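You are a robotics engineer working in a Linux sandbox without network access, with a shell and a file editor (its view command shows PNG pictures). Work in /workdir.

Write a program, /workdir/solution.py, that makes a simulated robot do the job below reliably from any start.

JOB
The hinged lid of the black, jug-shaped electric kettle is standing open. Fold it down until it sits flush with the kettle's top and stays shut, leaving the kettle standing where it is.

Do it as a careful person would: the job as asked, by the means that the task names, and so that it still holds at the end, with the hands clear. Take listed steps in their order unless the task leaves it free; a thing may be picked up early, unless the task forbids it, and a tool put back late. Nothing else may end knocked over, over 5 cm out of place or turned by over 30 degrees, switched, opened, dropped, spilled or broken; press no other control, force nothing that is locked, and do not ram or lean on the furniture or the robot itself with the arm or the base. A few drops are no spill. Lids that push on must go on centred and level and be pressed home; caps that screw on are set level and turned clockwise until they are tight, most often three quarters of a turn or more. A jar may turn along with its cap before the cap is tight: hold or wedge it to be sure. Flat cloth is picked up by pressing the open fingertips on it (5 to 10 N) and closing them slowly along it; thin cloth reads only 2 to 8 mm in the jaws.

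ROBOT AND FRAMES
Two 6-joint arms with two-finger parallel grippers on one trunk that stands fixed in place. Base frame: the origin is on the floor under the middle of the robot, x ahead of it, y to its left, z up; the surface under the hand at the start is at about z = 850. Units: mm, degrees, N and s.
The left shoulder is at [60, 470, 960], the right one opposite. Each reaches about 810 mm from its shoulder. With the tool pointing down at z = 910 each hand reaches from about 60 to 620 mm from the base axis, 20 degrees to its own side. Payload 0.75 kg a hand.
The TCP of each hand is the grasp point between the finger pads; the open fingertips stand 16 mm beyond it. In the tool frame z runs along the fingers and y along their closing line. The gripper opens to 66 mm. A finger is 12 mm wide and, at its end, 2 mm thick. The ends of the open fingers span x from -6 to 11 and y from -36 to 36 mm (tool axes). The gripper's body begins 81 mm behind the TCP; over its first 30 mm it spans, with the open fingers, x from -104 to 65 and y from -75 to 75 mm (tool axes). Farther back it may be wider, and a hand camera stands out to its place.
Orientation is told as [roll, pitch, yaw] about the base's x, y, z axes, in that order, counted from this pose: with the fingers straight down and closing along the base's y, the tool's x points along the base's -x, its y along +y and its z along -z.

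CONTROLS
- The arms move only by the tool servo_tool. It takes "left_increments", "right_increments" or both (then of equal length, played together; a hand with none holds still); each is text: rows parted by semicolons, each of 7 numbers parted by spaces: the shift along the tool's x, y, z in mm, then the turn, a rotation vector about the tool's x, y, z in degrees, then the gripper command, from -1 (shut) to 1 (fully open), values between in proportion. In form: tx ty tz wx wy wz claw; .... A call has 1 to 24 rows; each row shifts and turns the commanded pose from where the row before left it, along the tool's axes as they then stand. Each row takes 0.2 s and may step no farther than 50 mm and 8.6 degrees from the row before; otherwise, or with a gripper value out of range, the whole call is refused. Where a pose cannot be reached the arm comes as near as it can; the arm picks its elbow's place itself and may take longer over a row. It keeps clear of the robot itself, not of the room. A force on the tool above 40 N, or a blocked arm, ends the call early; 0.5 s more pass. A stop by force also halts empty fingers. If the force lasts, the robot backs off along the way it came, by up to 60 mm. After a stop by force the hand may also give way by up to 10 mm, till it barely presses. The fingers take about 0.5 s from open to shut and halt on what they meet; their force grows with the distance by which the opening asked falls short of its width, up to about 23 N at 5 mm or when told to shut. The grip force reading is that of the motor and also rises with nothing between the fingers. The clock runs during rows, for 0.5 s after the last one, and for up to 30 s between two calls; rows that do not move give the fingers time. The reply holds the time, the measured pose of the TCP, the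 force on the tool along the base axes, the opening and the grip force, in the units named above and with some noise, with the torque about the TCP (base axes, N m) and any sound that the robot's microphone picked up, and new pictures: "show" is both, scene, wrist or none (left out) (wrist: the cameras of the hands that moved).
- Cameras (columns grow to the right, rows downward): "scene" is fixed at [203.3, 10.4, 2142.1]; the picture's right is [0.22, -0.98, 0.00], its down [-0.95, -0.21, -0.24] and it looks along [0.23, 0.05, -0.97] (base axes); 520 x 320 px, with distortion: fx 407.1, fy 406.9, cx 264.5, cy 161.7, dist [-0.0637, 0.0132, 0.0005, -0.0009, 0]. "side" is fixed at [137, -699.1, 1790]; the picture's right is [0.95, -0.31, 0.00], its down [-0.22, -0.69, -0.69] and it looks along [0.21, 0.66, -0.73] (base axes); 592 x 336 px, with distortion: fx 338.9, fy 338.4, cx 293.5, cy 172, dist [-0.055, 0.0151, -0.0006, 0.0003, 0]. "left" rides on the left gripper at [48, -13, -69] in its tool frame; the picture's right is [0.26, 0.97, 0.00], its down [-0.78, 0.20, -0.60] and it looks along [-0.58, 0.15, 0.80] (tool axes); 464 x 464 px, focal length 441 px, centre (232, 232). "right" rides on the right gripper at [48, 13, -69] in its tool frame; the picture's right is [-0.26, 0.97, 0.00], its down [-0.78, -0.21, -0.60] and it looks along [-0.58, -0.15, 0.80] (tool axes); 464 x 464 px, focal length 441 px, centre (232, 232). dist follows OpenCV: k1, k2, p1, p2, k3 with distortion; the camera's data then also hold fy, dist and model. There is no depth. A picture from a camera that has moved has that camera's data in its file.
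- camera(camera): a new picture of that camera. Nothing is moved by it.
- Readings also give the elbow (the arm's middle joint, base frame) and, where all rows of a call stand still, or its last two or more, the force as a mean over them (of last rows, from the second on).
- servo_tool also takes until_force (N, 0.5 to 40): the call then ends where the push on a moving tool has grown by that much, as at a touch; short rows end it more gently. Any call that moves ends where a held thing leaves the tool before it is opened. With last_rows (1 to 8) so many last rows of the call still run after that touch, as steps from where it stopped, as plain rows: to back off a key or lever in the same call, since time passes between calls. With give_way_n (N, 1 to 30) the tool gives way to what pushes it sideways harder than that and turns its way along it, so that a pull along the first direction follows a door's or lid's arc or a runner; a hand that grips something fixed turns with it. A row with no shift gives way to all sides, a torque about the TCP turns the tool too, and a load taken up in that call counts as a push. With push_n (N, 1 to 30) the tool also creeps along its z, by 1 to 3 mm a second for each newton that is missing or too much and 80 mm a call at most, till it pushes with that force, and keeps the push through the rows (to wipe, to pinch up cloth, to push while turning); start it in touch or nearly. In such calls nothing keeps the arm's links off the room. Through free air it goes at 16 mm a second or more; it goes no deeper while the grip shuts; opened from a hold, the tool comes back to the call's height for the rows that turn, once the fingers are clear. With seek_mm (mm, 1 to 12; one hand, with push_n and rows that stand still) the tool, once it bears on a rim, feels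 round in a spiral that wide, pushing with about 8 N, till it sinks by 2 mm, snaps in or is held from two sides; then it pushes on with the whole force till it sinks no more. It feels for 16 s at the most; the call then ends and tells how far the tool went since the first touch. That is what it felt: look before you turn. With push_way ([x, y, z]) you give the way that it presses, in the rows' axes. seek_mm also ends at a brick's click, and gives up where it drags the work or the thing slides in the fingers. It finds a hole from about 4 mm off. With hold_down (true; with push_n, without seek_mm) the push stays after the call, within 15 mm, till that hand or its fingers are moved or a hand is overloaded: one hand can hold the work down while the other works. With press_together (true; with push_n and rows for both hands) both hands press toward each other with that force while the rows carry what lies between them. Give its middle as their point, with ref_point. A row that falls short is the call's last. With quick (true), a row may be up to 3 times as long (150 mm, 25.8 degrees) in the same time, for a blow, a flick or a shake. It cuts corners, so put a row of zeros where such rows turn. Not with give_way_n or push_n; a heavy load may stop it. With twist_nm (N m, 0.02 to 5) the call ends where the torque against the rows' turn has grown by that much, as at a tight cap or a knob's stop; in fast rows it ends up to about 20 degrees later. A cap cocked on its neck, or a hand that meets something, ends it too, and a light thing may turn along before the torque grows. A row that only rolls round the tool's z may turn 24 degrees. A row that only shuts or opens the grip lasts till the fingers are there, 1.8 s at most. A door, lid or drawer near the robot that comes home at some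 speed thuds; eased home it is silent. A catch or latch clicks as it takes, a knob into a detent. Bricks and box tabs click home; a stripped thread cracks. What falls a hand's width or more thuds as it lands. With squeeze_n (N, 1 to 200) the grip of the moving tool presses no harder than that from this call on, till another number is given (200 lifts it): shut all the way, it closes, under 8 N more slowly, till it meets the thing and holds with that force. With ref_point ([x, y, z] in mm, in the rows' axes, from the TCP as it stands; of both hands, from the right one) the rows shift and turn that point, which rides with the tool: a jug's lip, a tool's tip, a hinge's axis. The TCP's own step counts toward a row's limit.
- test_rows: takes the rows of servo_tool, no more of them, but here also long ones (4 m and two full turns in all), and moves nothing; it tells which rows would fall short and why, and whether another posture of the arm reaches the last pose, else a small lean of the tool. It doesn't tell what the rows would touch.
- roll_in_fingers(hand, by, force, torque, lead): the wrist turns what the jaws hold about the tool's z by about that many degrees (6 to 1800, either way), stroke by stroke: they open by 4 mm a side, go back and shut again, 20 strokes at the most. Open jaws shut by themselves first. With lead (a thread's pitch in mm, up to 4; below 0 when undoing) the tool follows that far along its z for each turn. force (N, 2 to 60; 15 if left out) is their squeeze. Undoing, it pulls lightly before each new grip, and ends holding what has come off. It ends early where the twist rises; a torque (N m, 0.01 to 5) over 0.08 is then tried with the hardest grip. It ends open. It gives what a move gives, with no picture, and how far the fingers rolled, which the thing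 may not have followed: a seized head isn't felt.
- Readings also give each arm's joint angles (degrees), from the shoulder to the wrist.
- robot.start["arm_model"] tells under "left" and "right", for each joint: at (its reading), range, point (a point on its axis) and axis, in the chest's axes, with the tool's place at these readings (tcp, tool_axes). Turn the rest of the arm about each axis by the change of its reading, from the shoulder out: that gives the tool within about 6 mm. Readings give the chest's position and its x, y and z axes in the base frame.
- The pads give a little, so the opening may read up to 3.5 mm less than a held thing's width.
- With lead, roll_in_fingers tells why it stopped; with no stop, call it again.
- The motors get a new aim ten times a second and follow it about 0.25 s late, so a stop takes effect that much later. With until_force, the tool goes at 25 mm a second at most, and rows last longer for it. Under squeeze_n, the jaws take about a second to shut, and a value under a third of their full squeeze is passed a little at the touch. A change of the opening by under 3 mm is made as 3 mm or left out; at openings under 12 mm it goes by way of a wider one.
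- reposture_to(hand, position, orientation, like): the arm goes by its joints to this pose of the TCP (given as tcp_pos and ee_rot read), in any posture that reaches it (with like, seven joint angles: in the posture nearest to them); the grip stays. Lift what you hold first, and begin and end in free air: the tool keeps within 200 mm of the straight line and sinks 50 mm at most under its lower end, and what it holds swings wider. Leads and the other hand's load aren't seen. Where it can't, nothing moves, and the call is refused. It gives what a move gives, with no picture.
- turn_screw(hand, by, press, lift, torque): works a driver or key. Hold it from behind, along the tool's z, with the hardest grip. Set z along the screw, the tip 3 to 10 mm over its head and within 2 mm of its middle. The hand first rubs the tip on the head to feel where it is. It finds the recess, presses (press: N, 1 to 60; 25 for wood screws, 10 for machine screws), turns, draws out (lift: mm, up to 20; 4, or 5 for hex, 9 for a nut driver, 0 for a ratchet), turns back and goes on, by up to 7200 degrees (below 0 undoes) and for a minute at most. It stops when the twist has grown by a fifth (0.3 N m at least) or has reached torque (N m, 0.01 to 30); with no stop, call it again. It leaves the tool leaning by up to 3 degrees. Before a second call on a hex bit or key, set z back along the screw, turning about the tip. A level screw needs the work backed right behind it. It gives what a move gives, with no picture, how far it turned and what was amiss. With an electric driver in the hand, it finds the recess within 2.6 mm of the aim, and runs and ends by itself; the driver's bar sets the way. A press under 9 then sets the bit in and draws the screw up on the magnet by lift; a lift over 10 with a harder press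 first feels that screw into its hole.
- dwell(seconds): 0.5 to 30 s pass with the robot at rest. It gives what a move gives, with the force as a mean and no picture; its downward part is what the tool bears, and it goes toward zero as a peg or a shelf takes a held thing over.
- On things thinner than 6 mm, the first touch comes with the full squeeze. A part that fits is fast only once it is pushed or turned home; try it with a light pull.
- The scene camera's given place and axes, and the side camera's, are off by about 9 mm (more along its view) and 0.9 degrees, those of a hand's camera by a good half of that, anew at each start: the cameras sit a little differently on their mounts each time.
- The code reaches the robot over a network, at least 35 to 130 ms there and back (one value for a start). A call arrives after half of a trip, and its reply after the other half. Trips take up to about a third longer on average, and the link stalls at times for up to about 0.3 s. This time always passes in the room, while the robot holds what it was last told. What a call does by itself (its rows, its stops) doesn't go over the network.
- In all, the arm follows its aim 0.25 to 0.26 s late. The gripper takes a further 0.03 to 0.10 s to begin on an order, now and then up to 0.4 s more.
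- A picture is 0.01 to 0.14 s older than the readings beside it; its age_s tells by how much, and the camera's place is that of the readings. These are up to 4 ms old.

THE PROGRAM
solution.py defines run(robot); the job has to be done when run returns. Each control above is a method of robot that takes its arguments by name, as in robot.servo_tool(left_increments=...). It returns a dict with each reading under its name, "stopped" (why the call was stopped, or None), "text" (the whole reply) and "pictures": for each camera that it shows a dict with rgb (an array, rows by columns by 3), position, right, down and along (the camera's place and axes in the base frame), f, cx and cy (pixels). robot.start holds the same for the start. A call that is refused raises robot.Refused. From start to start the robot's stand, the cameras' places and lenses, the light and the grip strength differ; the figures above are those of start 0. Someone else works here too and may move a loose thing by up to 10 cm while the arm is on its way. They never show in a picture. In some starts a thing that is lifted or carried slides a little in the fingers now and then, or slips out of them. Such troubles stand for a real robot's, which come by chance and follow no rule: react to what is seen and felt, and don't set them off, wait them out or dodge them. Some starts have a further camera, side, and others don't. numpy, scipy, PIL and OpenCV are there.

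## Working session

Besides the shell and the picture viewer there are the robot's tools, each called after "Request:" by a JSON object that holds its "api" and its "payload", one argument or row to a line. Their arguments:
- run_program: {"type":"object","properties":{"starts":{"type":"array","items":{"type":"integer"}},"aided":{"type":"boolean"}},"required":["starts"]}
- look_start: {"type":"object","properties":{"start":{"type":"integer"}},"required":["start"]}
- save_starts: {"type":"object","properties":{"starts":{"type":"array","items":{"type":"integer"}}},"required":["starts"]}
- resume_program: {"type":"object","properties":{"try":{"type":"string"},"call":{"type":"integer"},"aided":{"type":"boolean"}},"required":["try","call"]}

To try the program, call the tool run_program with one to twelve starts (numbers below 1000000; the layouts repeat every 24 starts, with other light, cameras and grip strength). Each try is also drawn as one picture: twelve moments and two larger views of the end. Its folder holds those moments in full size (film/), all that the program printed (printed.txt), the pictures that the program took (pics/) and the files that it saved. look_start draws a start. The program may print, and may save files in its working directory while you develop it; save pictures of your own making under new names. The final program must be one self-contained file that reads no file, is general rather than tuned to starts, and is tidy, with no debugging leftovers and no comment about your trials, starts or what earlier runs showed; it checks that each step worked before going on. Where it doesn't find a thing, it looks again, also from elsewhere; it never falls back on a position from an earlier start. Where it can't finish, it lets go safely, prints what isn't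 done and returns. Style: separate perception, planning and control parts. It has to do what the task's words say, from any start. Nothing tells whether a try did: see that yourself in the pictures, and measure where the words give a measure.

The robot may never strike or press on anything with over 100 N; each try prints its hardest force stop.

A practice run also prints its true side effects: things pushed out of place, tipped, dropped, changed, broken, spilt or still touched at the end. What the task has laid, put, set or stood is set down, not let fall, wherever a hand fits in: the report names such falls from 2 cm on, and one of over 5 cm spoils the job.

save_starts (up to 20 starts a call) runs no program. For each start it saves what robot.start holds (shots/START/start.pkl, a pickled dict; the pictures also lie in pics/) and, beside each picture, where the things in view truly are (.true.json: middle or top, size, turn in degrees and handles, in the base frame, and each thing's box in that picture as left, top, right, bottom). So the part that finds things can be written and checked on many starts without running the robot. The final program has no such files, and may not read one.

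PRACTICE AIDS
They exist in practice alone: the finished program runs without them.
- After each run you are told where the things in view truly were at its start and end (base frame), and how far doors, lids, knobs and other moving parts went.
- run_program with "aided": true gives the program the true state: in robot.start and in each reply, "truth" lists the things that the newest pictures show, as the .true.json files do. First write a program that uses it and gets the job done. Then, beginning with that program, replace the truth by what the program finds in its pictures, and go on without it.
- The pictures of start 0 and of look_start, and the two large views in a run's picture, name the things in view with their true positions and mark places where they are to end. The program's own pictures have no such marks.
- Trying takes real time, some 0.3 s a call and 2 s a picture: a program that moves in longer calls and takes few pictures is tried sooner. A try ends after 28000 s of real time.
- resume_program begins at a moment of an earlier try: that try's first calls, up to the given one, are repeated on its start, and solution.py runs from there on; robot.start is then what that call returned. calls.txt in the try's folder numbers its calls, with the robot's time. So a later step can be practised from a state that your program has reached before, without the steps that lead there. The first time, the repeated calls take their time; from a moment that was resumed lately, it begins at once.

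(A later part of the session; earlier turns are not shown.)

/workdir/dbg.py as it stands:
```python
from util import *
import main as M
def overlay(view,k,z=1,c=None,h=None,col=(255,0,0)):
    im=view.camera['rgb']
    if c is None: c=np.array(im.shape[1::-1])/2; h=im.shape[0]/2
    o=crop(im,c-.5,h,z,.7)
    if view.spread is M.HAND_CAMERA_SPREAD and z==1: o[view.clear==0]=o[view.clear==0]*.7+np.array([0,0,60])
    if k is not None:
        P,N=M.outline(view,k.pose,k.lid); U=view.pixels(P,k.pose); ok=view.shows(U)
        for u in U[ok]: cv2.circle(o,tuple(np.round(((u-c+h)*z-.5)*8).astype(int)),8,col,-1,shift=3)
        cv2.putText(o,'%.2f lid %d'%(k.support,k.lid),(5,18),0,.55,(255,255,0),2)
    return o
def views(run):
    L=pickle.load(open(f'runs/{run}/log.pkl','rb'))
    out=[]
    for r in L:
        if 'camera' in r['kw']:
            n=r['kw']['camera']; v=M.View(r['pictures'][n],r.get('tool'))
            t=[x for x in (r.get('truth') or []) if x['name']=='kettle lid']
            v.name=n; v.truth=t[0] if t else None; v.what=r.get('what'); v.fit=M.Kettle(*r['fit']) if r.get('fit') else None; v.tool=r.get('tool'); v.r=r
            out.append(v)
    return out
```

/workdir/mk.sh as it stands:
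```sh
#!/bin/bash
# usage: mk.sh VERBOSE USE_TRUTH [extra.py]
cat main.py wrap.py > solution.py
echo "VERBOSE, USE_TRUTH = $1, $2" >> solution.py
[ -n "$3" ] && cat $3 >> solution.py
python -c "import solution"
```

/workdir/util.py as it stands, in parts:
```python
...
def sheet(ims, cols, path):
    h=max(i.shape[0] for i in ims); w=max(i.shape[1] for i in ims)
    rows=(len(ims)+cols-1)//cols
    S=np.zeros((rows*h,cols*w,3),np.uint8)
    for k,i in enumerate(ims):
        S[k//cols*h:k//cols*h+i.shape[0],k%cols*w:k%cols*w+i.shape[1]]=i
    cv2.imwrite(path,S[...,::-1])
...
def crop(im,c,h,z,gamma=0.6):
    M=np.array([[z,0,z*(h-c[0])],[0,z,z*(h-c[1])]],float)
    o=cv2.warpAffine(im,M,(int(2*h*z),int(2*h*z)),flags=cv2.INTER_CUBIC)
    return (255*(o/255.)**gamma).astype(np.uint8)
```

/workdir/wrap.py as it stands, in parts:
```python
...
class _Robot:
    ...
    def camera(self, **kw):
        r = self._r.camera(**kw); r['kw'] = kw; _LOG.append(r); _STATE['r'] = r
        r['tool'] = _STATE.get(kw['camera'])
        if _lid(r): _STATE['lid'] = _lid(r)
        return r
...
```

Request:
{"api": "run_program", "payload": {
  "starts": [0,1,2],
  "aided": true
}}

```text
start 0: the program ran to its end; ended at 78 s after 38 calls; force stops 0; side effects: none; picture: runs/009_start0/film.png
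truly, at the start (base frame, mm): kettle lid middle [520.0, 33.0, 1092.0], turned to 84.8 degrees (shut 0.0, open 85.0); oven glove middle [411.0, 511.0, 864.0], turned -82.0 degrees; kettle cord middle [592.0, 453.0, 860.0]; kettle plug middle [540.0, 788.0, 980.0], turned 0.0 degrees; hob power key middle [612.0, -515.0, 856.0], slid to -0.0 (shut 0.0, open 2.0); hob minus key middle [612.0, -435.0, 856.0], slid to -0.0 (shut 0.0, open 2.0)
truly, at the end (base frame, mm): kettle lid middle [520.0, 58.0, 1053.0], turned to -0.0 degrees (shut 0.0, open 85.0); oven glove middle [411.0, 511.0, 864.0], turned -82.0 degrees; kettle cord middle [592.0, 453.0, 860.0]; kettle plug middle [540.0, 788.0, 980.0], turned 0.0 degrees; hob power key middle [612.0, -515.0, 856.0], slid to -0.0 (shut 0.0, open 2.0); hob minus key middle [612.0, -435.0, 856.0], slid to -0.0 (shut 0.0, open 2.0)
truly, parts that move: kettle lid turns from 0 (shut) to 85 (open) degrees: 84.8 at the start, -0 to 84.8 on the way, -0 at the end; hob power key slides from 0 (shut) to 2 (open) mm: -0 at the start, -0 to -0 on the way, -0 at the end; hob minus key slides from 0 (shut) to 2 (open) mm: -0 at the start, -0 to -0 on the way, -0 at the end; kettle switch turns from 0 (shut) to 12 (open) degrees: 0 at the start, 0 to 0 on the way, 0 at the end; rice cooker lid catch turns from 0 (shut) to 22 (open) degrees: -0 at the start, -0 to -0 on the way, -0 at the end; left ring key slides from 0 (shut) to 2 (open) mm: -0 at the start, -0 to -0 on the way, -0 at the end; hob plus key slides from 0 (shut) to 2 (open) mm: -0 at the start, -0 to -0 on the way, -0 at the end
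13s right rows 7 tip [ 420.  -47. 1278.] F [-11. -12. -12.]  
search right ([523.2, 40.9, 854.7, 90.3, -7.8, -7.5, 0.5], 85.0, 0.77) true ([520.0, 25.0, 1059.0], 84.8)
  16s right rows 5 tip [ 457.   -6. 1190.] F [0. 0. 7.]  
search right ([527.9, 34.2, 855.4, 87.8, -8.1, -7.2, 0.2], 85.0, 0.7) true ([520.0, 25.0, 1059.0], 84.8)
  19s right rows 4 tip [ 458.   -6. 1188.] F [-5. -4.  1.]  
  21s right rows 9 tip [ 518.   -7. 1115.] F [2. 2. 7.]  
  26s right rows 18 tip [ 520.   74. 1093.] F [-14. -17.  -3.]  
  27s right rows 5 tip [ 521.   74. 1162.] F [-18. -21. -10.]  
  29s right rows 4 tip [ 467.    2. 1167.] F [15. 16.  5.]  
  31s right rows 4 tip [ 466.    2. 1165.] F [14. 17.  7.]  
search right ([529.1, 36.6, 855.3, 87.1, -7.5, -7.1, 0.2], 2.0, 0.75) true ([520.0, 25.0, 1059.0], 2.7)
  33s right rows 1 tip [4.660e+02 1.000e+00 1.165e+03] F [12. 15.  5.]  
  38s right rows 24 tip [ 337. -376. 1149.] F [9. 4. 5.]  
  40s right rows 6 tip [ 303. -470. 1141.] F [ 0.  2. -4.]  
  46s left rows 24 tip [ 390.  194. 1256.] F [ -9.   8. -11.]  
  48s left rows 6 tip [ 411.  136. 1279.] F [ -9.  10. -11.]  
search left ([530.0, 42.8, 855.9, 89.6, 3.9, -2.8, -0.5], 2.0, 0.77) true ([520.0, 25.0, 1059.0], 2.7)
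  50s left rows 5 tip [ 455.   97. 1192.] F [0. 0. 6.]  
search left ([533.1, 48.6, 854.8, 90.1, 4.1, -3.2, -0.3], 2.0, 0.64) true ([520.0, 25.0, 1059.0], 2.7)
  54s left rows 9 tip [ 520.   91. 1101.] F [-18.  13. -10.]  
track left ([523.2, 45.1, 852.2, 91.9, 0.5, 0.7, -0.2], 2.0, 0.68) true ([520.0, 25.0, 1059.0], 2.7)
  56s left rows 4 tip [ 521.   92. 1101.] F [-10.   9.  -6.]  
  58s left rows 6 tip [ 522.   91. 1076.] F [ 5. -5.  7.]  
  59s left rows 4 tip [ 524.   89. 1065.] F [11. -7. 16.]  
  60s left rows 1 tip [ 524.   89. 1065.] F [ 8. -6. 18.]  
  61s left rows 1 tip [ 524.   89. 1065.] F [ 9. -6. 20.]  
  62s left rows 1 tip [ 524.   89. 1065.] F [ 9. -6. 22.]  
  63s left rows 1 tip [ 524.   89. 1064.] F [ 7. -4. 25.]  
  64s left rows 1 tip [ 524.   89. 1063.] F [ 6. -4. 26.] click 
  66s left rows 8 tip [ 520.   90. 1125.] F [-18.  15. -12.]  
  68s left rows 5 tip [ 463.   94. 1174.] F [ 15. -13.   7.]  
  69s left rows 4 tip [ 461.   92. 1174.] F [  9. -10.   4.]  
search left None true ([520.0, 25.0, 1059.0], -0.0)
Done: the kettle's lid is shut.
  71s left rows 1 tip [ 461.   93. 1174.] F [  9. -10.   2.]  
  77s left rows 24 tip [ 330.  403. 1143.] F [ 2. -2. -9.]  
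  78s left rows 5 tip [ 299.  469. 1143.] F [ -9.  -2. -13.]

start 1: the program ran to its end; ended at 74 s after 37 calls; force stops 0; side effects: none; picture: runs/009_start1/film.png
truly, at the start (base frame, mm): kettle lid middle [570.0, -17.0, 1092.0], turned to 84.8 degrees (shut 0.0, open 85.0); oven glove middle [461.0, 461.0, 864.0], turned -82.0 degrees; kettle plug middle [590.0, 738.0, 980.0], turned 0.0 degrees
truly, at the end (base frame, mm): kettle lid middle [570.0, 8.0, 1053.0], turned to -0.0 degrees (shut 0.0, open 85.0); oven glove middle [461.0, 461.0, 864.0], turned -82.0 degrees; kettle plug middle [590.0, 738.0, 980.0], turned 0.0 degrees
truly, parts that move: kettle lid turns from 0 (shut) to 85 (open) degrees: 84.8 at the start, -0 to 84.8 on the way, -0 at the end; kettle switch turns from 0 (shut) to 12 (open) degrees: 0 at the start, 0 to 0 on the way, 0 at the end; rice cooker lid catch turns from 0 (shut) to 22 (open) degrees: -0 at the start, -0 to -0 on the way, -0 at the end; cook key slides from 0 (shut) to 2 (open) mm: -0 at the start, -0 to -0 on the way, -0 at the end; left ring key slides from 0 (shut) to 2 (open) mm: -0 at the start, -0 to -0 on the way, -0 at the end
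1s right rows 24 tip [ 432. -156. 1256.] F [-10. -10. -12.]  
  13s right rows 6 tip [ 462.  -87. 1279.] F [-12. -12. -13.]  
search right ([569.5, 9.4, 847.5, 90.5, 2.7, 1.9, -0.0], 85.0, 0.77) true ([570.0, -25.0, 1059.0], 84.8)
  15s right rows 5 tip [ 506.  -51. 1192.] F [2. 2. 8.]  
search right ([566.8, 10.8, 847.1, 90.4, 2.8, 2.1, -0.8], 85.0, 0.66) true ([570.0, -25.0, 1059.0], 84.8)
  18s right rows 4 tip [ 506.  -51. 1189.] F [ 0. -1.  4.]  
  20s right rows 9 tip [ 569.  -57. 1117.] F [2. 2. 7.]  
  25s right rows 18 tip [ 570.   24. 1094.] F [-18. -16.  -4.]  
  26s right rows 5 tip [ 570.   26. 1165.] F [-21. -20. -12.]  
  28s right rows 4 tip [ 515.  -43. 1167.] F [17. 16.  6.]  
  29s right rows 4 tip [ 515.  -45. 1165.] F [17. 15.  8.]  
search right ([565.3, 10.7, 847.7, 91.4, 2.4, 2.1, 0.0], 2.0, 0.72) true ([570.0, -25.0, 1059.0], 2.6)
  31s right rows 1 tip [ 514.  -45. 1166.] F [15. 13.  6.]  
  37s right rows 24 tip [ 340. -395. 1147.] F [10.  4.  5.]  
  38s right rows 5 tip [ 304. -469. 1141.] F [8. 0. 6.]  
  44s left rows 24 tip [ 431.  154. 1257.] F [-10.  10. -12.]  
  46s left rows 6 tip [ 461.   85. 1279.] F [-10.  13. -13.]  
search left ([574.6, -2.0, 857.1, 92.3, 1.9, -1.1, -0.2], 2.0, 0.74) true ([570.0, -25.0, 1059.0], 2.6)
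  48s left rows 5 tip [ 504.   47. 1193.] F [ 0. -2.  8.]  
search left None true ([570.0, -25.0, 1059.0], 2.6)
  52s left rows 9 tip [ 568.   40. 1100.] F [-16.  12.  -7.]  
track left ([566.3, -4.2, 856.9, 92.7, 1.4, 0.4, -0.2], 2.0, 0.76) true ([570.0, -25.0, 1059.0], 2.6)
  54s left rows 4 tip [ 569.   41. 1100.] F [-14.  12.  -4.]  
  56s left rows 6 tip [ 570.   40. 1080.] F [ 2. -3.  8.]  
  57s left rows 4 tip [ 570.   40. 1065.] F [ 2. -3.  8.]  
  58s left rows 1 tip [ 571.   39. 1064.] F [ 2. -3. 11.]  
  59s left rows 1 tip [ 571.   39. 1064.] F [ 8. -8. 14.]  
  60s left rows 1 tip [ 572.   38. 1063.] F [ 10. -10.  16.]  
  60s left rows 1 tip [ 572.   38. 1061.] F [ 13. -12.  18.] click 
  62s left rows 7 tip [ 569.   40. 1124.] F [-17.  14. -10.]  
  64s left rows 4 tip [ 513.   43. 1168.] F [ 16. -16.   8.]  
  66s left rows 4 tip [ 513.   43. 1168.] F [ 17. -15.   7.]  
search left ([573.4, -4.3, 853.5, 91.4, 1.9, -1.3, 0.1], 2.0, 0.58) true ([570.0, -25.0, 1059.0], -0.0)
Done: the kettle's lid is shut.
  67s left rows 1 tip [ 512.   43. 1168.] F [ 16. -13.   7.]  
  73s left rows 24 tip [ 341.  395. 1149.] F [11. -4.  7.]  
  74s left rows 5 tip [ 304.  470. 1140.] F [ 9. -0.  7.]

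start 2: the program ran to its end; ended at 74 s after 39 calls; force stops 0; side effects: none; picture: runs/009_start2/film.png
truly, at the start (base frame, mm): kettle lid middle [520.0, -17.0, 1092.0], turned to 84.8 degrees (shut 0.0, open 85.0); oven glove middle [411.0, 461.0, 864.0], turned -82.0 degrees; kettle plug middle [540.0, 738.0, 980.0], turned 0.0 degrees; kettle cord middle [592.0, 403.0, 860.0]; hob minus key middle [612.0, -485.0, 856.0], slid to -0.0 (shut 0.0, open 2.0); hob power key middle [612.0, -565.0, 856.0], slid to -0.0 (shut 0.0, open 2.0)
truly, at the end (base frame, mm): kettle lid middle [520.0, 8.0, 1053.0], turned to -0.0 degrees (shut 0.0, open 85.0); oven glove middle [411.0, 461.0, 864.0], turned -82.0 degrees; kettle plug middle [540.0, 738.0, 980.0], turned 0.0 degrees; kettle cord middle [592.0, 403.0, 860.0]; hob minus key middle [612.0, -485.0, 856.0], slid to -0.0 (shut 0.0, open 2.0); hob power key middle [612.0, -565.0, 856.0], slid to -0.0 (shut 0.0, open 2.0); left ring key middle [612.0, -360.0, 856.0], slid to -0.0 (shut 0.0, open 2.0)
truly, parts that move: kettle lid turns from 0 (shut) to 85 (open) degrees: 84.8 at the start, -0 to 84.8 on the way, -0 at the end; hob minus key slides from 0 (shut) to 2 (open) mm: -0 at the start, -0 to -0 on the way, -0 at the end; hob power key slides from 0 (shut) to 2 (open) mm: -0 at the start, -0 to -0 on the way, -0 at the end; kettle switch turns from 0 (shut) to 12 (open) degrees: 0 at the start, 0 to 0 on the way, 0 at the end; rice cooker lid catch turns from 0 (shut) to 22 (open) degrees: -0 at the start, -0 to -0 on the way, -0 at the end; left ring key slides from 0 (shut) to 2 (open) mm: -0 at the start, -0 to -0 on the way, -0 at the end
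12s right rows 7 tip [ 416.  -94. 1280.] F [-10. -12. -12.]  
search right ([521.4, 2.3, 844.8, 91.1, -0.8, -1.2, 0.2], 85.0, 0.78) true ([520.0, -25.0, 1059.0], 84.8)
  14s right rows 5 tip [ 459.  -55. 1194.] F [1. 2. 9.]  
search right ([524.6, -3.2, 845.2, 89.9, -1.0, -1.0, 0.2], 85.0, 0.64) true ([520.0, -25.0, 1059.0], 84.8)
  17s right rows 4 tip [ 459.  -55. 1192.] F [-2.  0.  5.]  
  20s right rows 9 tip [ 521.  -59. 1119.] F [1. 2. 8.]  
  24s right rows 18 tip [ 521.   24. 1094.] F [-14. -14.  -3.]  
  25s right rows 5 tip [ 521.   26. 1164.] F [-19. -20. -13.]  
  27s right rows 4 tip [ 466.  -48. 1169.] F [13. 16.  8.]  
  28s right rows 4 tip [ 468.  -50. 1170.] F [9. 9. 1.]  
search right ([525.6, -5.4, 845.9, 89.8, -1.4, -1.2, -0.1], 2.0, 0.72) true ([520.0, -25.0, 1059.0], 2.7)
  30s right rows 1 tip [ 467.  -50. 1170.] F [9. 8. 1.]  
  36s right rows 24 tip [ 338. -384. 1149.] F [10.  3.  7.]  
  37s right rows 6 tip [ 303. -469. 1142.] F [3. 1. 4.]  
  43s left rows 24 tip [ 389.  168. 1252.] F [ -8.   9. -10.]  
  45s left rows 7 tip [ 414.   90. 1280.] F [ -9.  10. -10.]  
search left ([534.0, -1.6, 838.3, 90.1, -4.2, 1.0, 0.4], 2.0, 0.81) true ([520.0, -25.0, 1059.0], 2.7)
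  47s left rows 5 tip [ 458.   51. 1192.] F [ 0. -1.  8.]  
search left None true ([520.0, -25.0, 1059.0], 2.7)
  50s left rows 9 tip [ 519.   38. 1101.] F [-15.  15.  -8.]  
track left ([528.0, 5.1, 838.2, 89.0, -2.1, 0.1, -0.1], 2.0, 0.79) true ([520.0, -25.0, 1059.0], 2.7)
  52s left rows 4 tip [ 520.   38. 1102.] F [-7.  5. -2.]  
  54s left rows 6 tip [ 521.   38. 1079.] F [ 2. -3.  7.]  
  55s left rows 4 tip [ 521.   40. 1060.] F [ 3. -5.  7.]  
  56s left rows 1 tip [ 521.   40. 1056.] F [ 8. -8. 10.]  
  57s left rows 1 tip [ 522.   39. 1055.] F [ 11. -10.  13.]  
  58s left rows 1 tip [ 523.   39. 1055.] F [ 12. -10.  15.]  
  58s left rows 1 tip [ 524.   39. 1055.] F [12. -9. 17.]  
  59s left rows 1 tip [ 524.   39. 1055.] F [ 8. -8. 19.]  
  60s left rows 1 tip [ 525.   40. 1052.] F [ 9. -8. 20.] click 
  62s left rows 8 tip [ 520.   42. 1127.] F [-15.  15. -10.]  
  64s left rows 4 tip [ 466.   47. 1171.] F [ 13. -12.   6.]  
  65s left rows 4 tip [ 465.   47. 1171.] F [ 11. -10.   4.]  
search left None true ([520.0, -25.0, 1059.0], -0.0)
Done: the kettle's lid is shut.
  67s left rows 1 tip [ 465.   47. 1171.] F [  9. -10.   2.]  
  72s left rows 24 tip [ 336.  383. 1147.] F [ 5. -3. -4.]  
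  74s left rows 6 tip [ 301.  469. 1143.] F [-3. -1. -6.]
```

```bash
cd /workdir && python - <<'E'
from dbg import *
ims=[]
for s in range(3):
    V=[v for v in views(f'009_start{s}') if v.name=='left']
    for v in V:
        v.spread=None
        ims.append(overlay(v,v.fit))
sheet(ims,4,'v/a.png')
E
```

```text
(no output)
```

View /workdir/v/a.png

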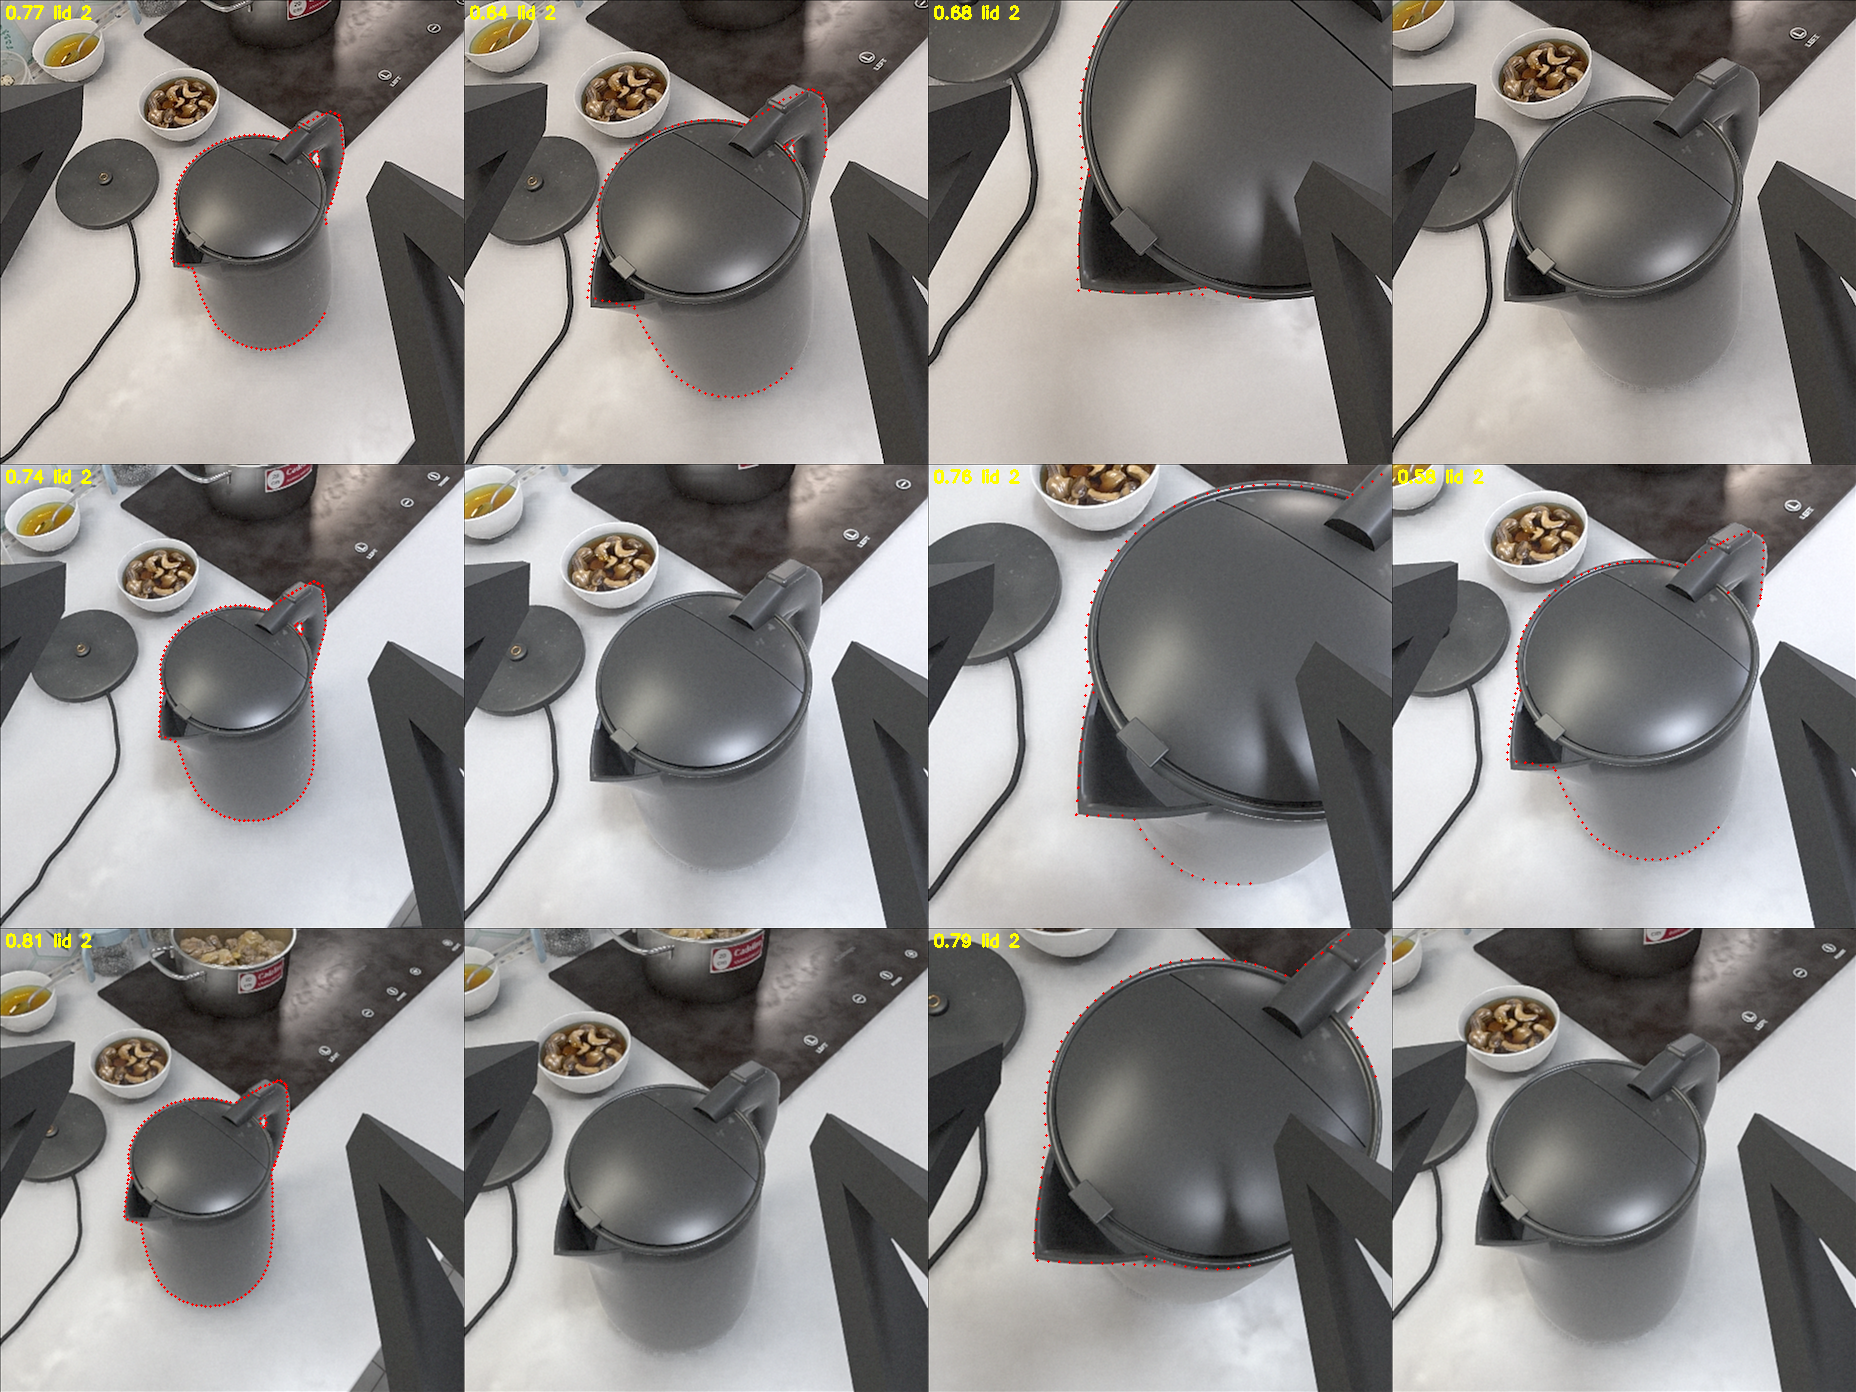

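```bash
cd /workdir && python - <<'E'
from dbg import *
ims=[]
C={0:[(240,215),(230,200)],1:[(238,225),(240,210)],2:[(200,240),(205,230)]}
for s in range(3):
    V=[v for v in views(f'009_start{s}') if v.name=='left']
    for v,c in zip((V[1],V[3]),C[s]):
        ims.append(crop(v.camera['rgb'],np.array(c)+[0,25],125,3.6,.6)[250:])
sheet(ims,2,'v/a.png')
E
```

```text
(no output)
```

View /workdir/v/a.png

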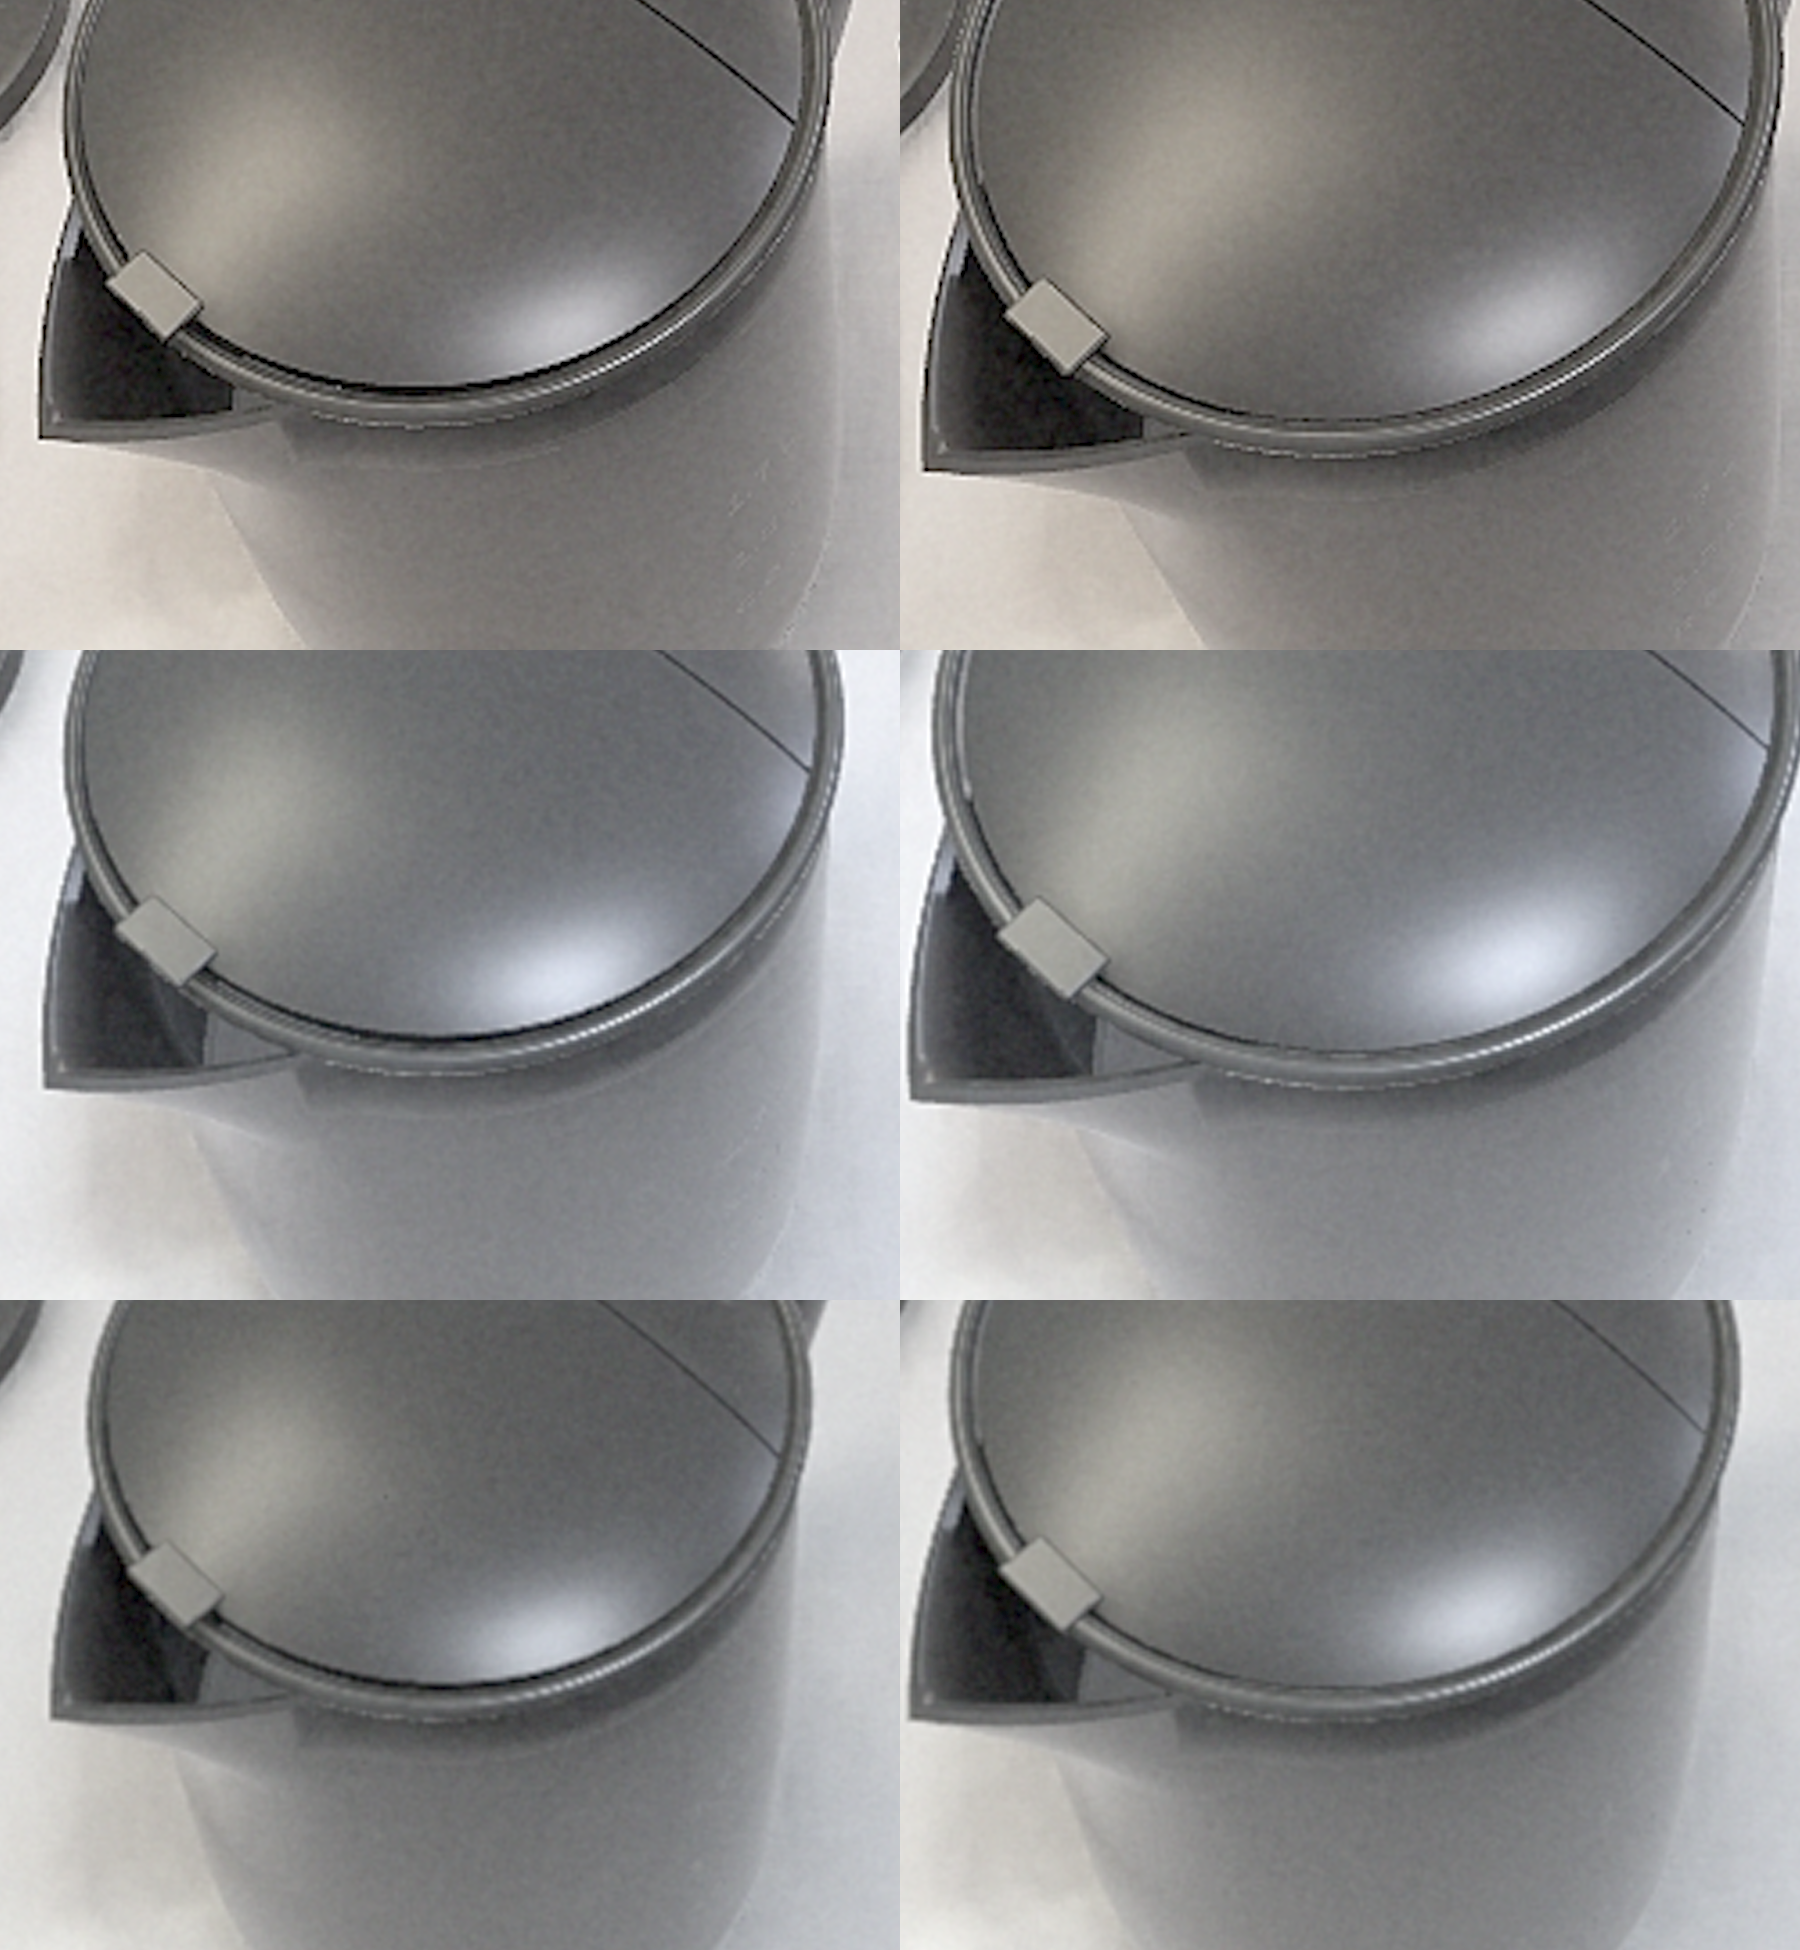

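```bash
cd /workdir && cat ba.py; wc -l dev.py; ./mk.sh 0 2
```

```text
from dev import *
V=wrist_views()
for f,names in (('runs/003_start0',None),('runs/004_start0',None),('runs/005_start0',None)):
    o=pickle.load(open(f+'/explore.pkl','rb'))
    for i,r in enumerate(o):
        l=[t for t in r['truth'] if t['name']=='kettle lid'][0]
        for n in ('left','right'):
            if n in r['pictures'] and r[n+'_opening']>60 and (f[5:8]=='003' or (f[5:8]=='004' and (n=='right' or i in(0,14))) or (f[5:8]=='005' and n=='left')):
                v=view(r['pictures'][n],n,r,l['pivot'],l['now']); v['tag']='x'; v['run']=f; V.append(v)
for s in os.listdir('shots'):
    d=load(s); l=truth(s)['kettle lid']
    for n in ('scene','side'):
        v=view(d['pictures'][n],n,d,l['pivot'],l['now']); v['tag']=n; v['run']=s; V.append(v)
g=dict(G); g['bu']=-78; g['bu2']=-64; g['bw']=10
sigw=np.array([5,5,5,1,4,4,4.]); sigf=np.array([9,9,12,1,.7,.7,.7])
keys=[k for k in g if k not in('hu','hz')]; g0=dict(g); keys.append('hu')
for v in V: v['sig']=sigw if v['name'] in FING else sigf
for it in range(12):
    Hg=np.eye(len(keys))/8.**2; bg=np.array([g[k]-g0[k] for k in keys])/8.**2
    dP={}
    for v in V:
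        v['true'][1]=v.setdefault('py',v['true'][1]-22)-g['hu']
        if it in(0,4): v['s'],v['q']=fit(g,v['true'],v,v['sig'],(30,20,14,10,7,5,3,3) if v['name'] in FING else (12,8,5,3,3))
        else: v['s'],v['q']=fit(g,v['s'],v,v['sig'],(6,4,3),s0=v['true'])
        if not v['q']>=(.3 if it<4 else .45): continue
        a=v['ang']
        if a not in dP:
            P=np.vstack(parts(g,a)); dP[a]=(P,[(np.vstack(parts({**g,k:g[k]+.01},a))-P)/.01 for k in keys])
        P,D=dP[a]; s=v['s']
        reach=(8 if it<4 else 4) if v['name'] in FING else 3
        I,J,T,U,N,K=outline(parts(g,a),s,v); X=pts(P,I,J,T); off,st=edges(v,U,N,reach)
        f=lambda X,s:(project(v['cam'],world(X,s,v['tcp']))*N).sum(1)
        f0=f(X,s); r=-off
        Js=np.stack([(f(X,s+d*.01)-f0)/.01 for d in np.eye(7)],1)
        JX=np.stack([(f(X+d*.01,s)-f0)/.01 for d in np.eye(3)],1)
        Jg=np.stack([(JX*pts(d,I,J,T)).sum(1) for d in D],1)
        if 1: Jg[:,-1]-=Js[:,1]*0
        w=np.clip(st/.3,0,1)/(1+(r/(reach/3))**2)/4
        Hs=Js.T@(Js*w[:,None])+np.diag(1/v['sig']**2); bs=Js.T@(w*r)+(s-v['true'])/v['sig']**2
        C=Jg.T@(Js*w[:,None]); Hi=np.linalg.inv(Hs)
        Hg+=Jg.T@(Jg*w[:,None])-C@Hi@C.T; bg+=Jg.T@(w*r)-C@Hi@bs
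    d=-np.linalg.solve(Hg,bg)
    for k,x in zip(keys,d): g[k]+=x
    print(it,np.nanmean([v['q'] for v in V]).round(3),abs(d).max().round(2))
print({k:round(float(x),1) for k,x in g.items()})
for t in ('far','near','after','close','check','scene','side'):
  for n in ('left','right','scene','side'):
    E=np.array([v['s']-v['true'] for v in V if v['tag']==t and v['name']==n])
    if len(E): print(t,n,E.mean(0).round(1),E.std(0).round(1),np.nanmean([v['q'] for v in V if v['tag']==t and v['name']==n]).round(2))
pickle.dump((g,[v['s'] for v in V]),open('ba.pkl','wb'))
sheet([draw(g,v) for v in [V[i] for i in (0,1,2,3,4,6,56,59,60,63,64,65)]],4,'v/a.png')
96 dev.py
```

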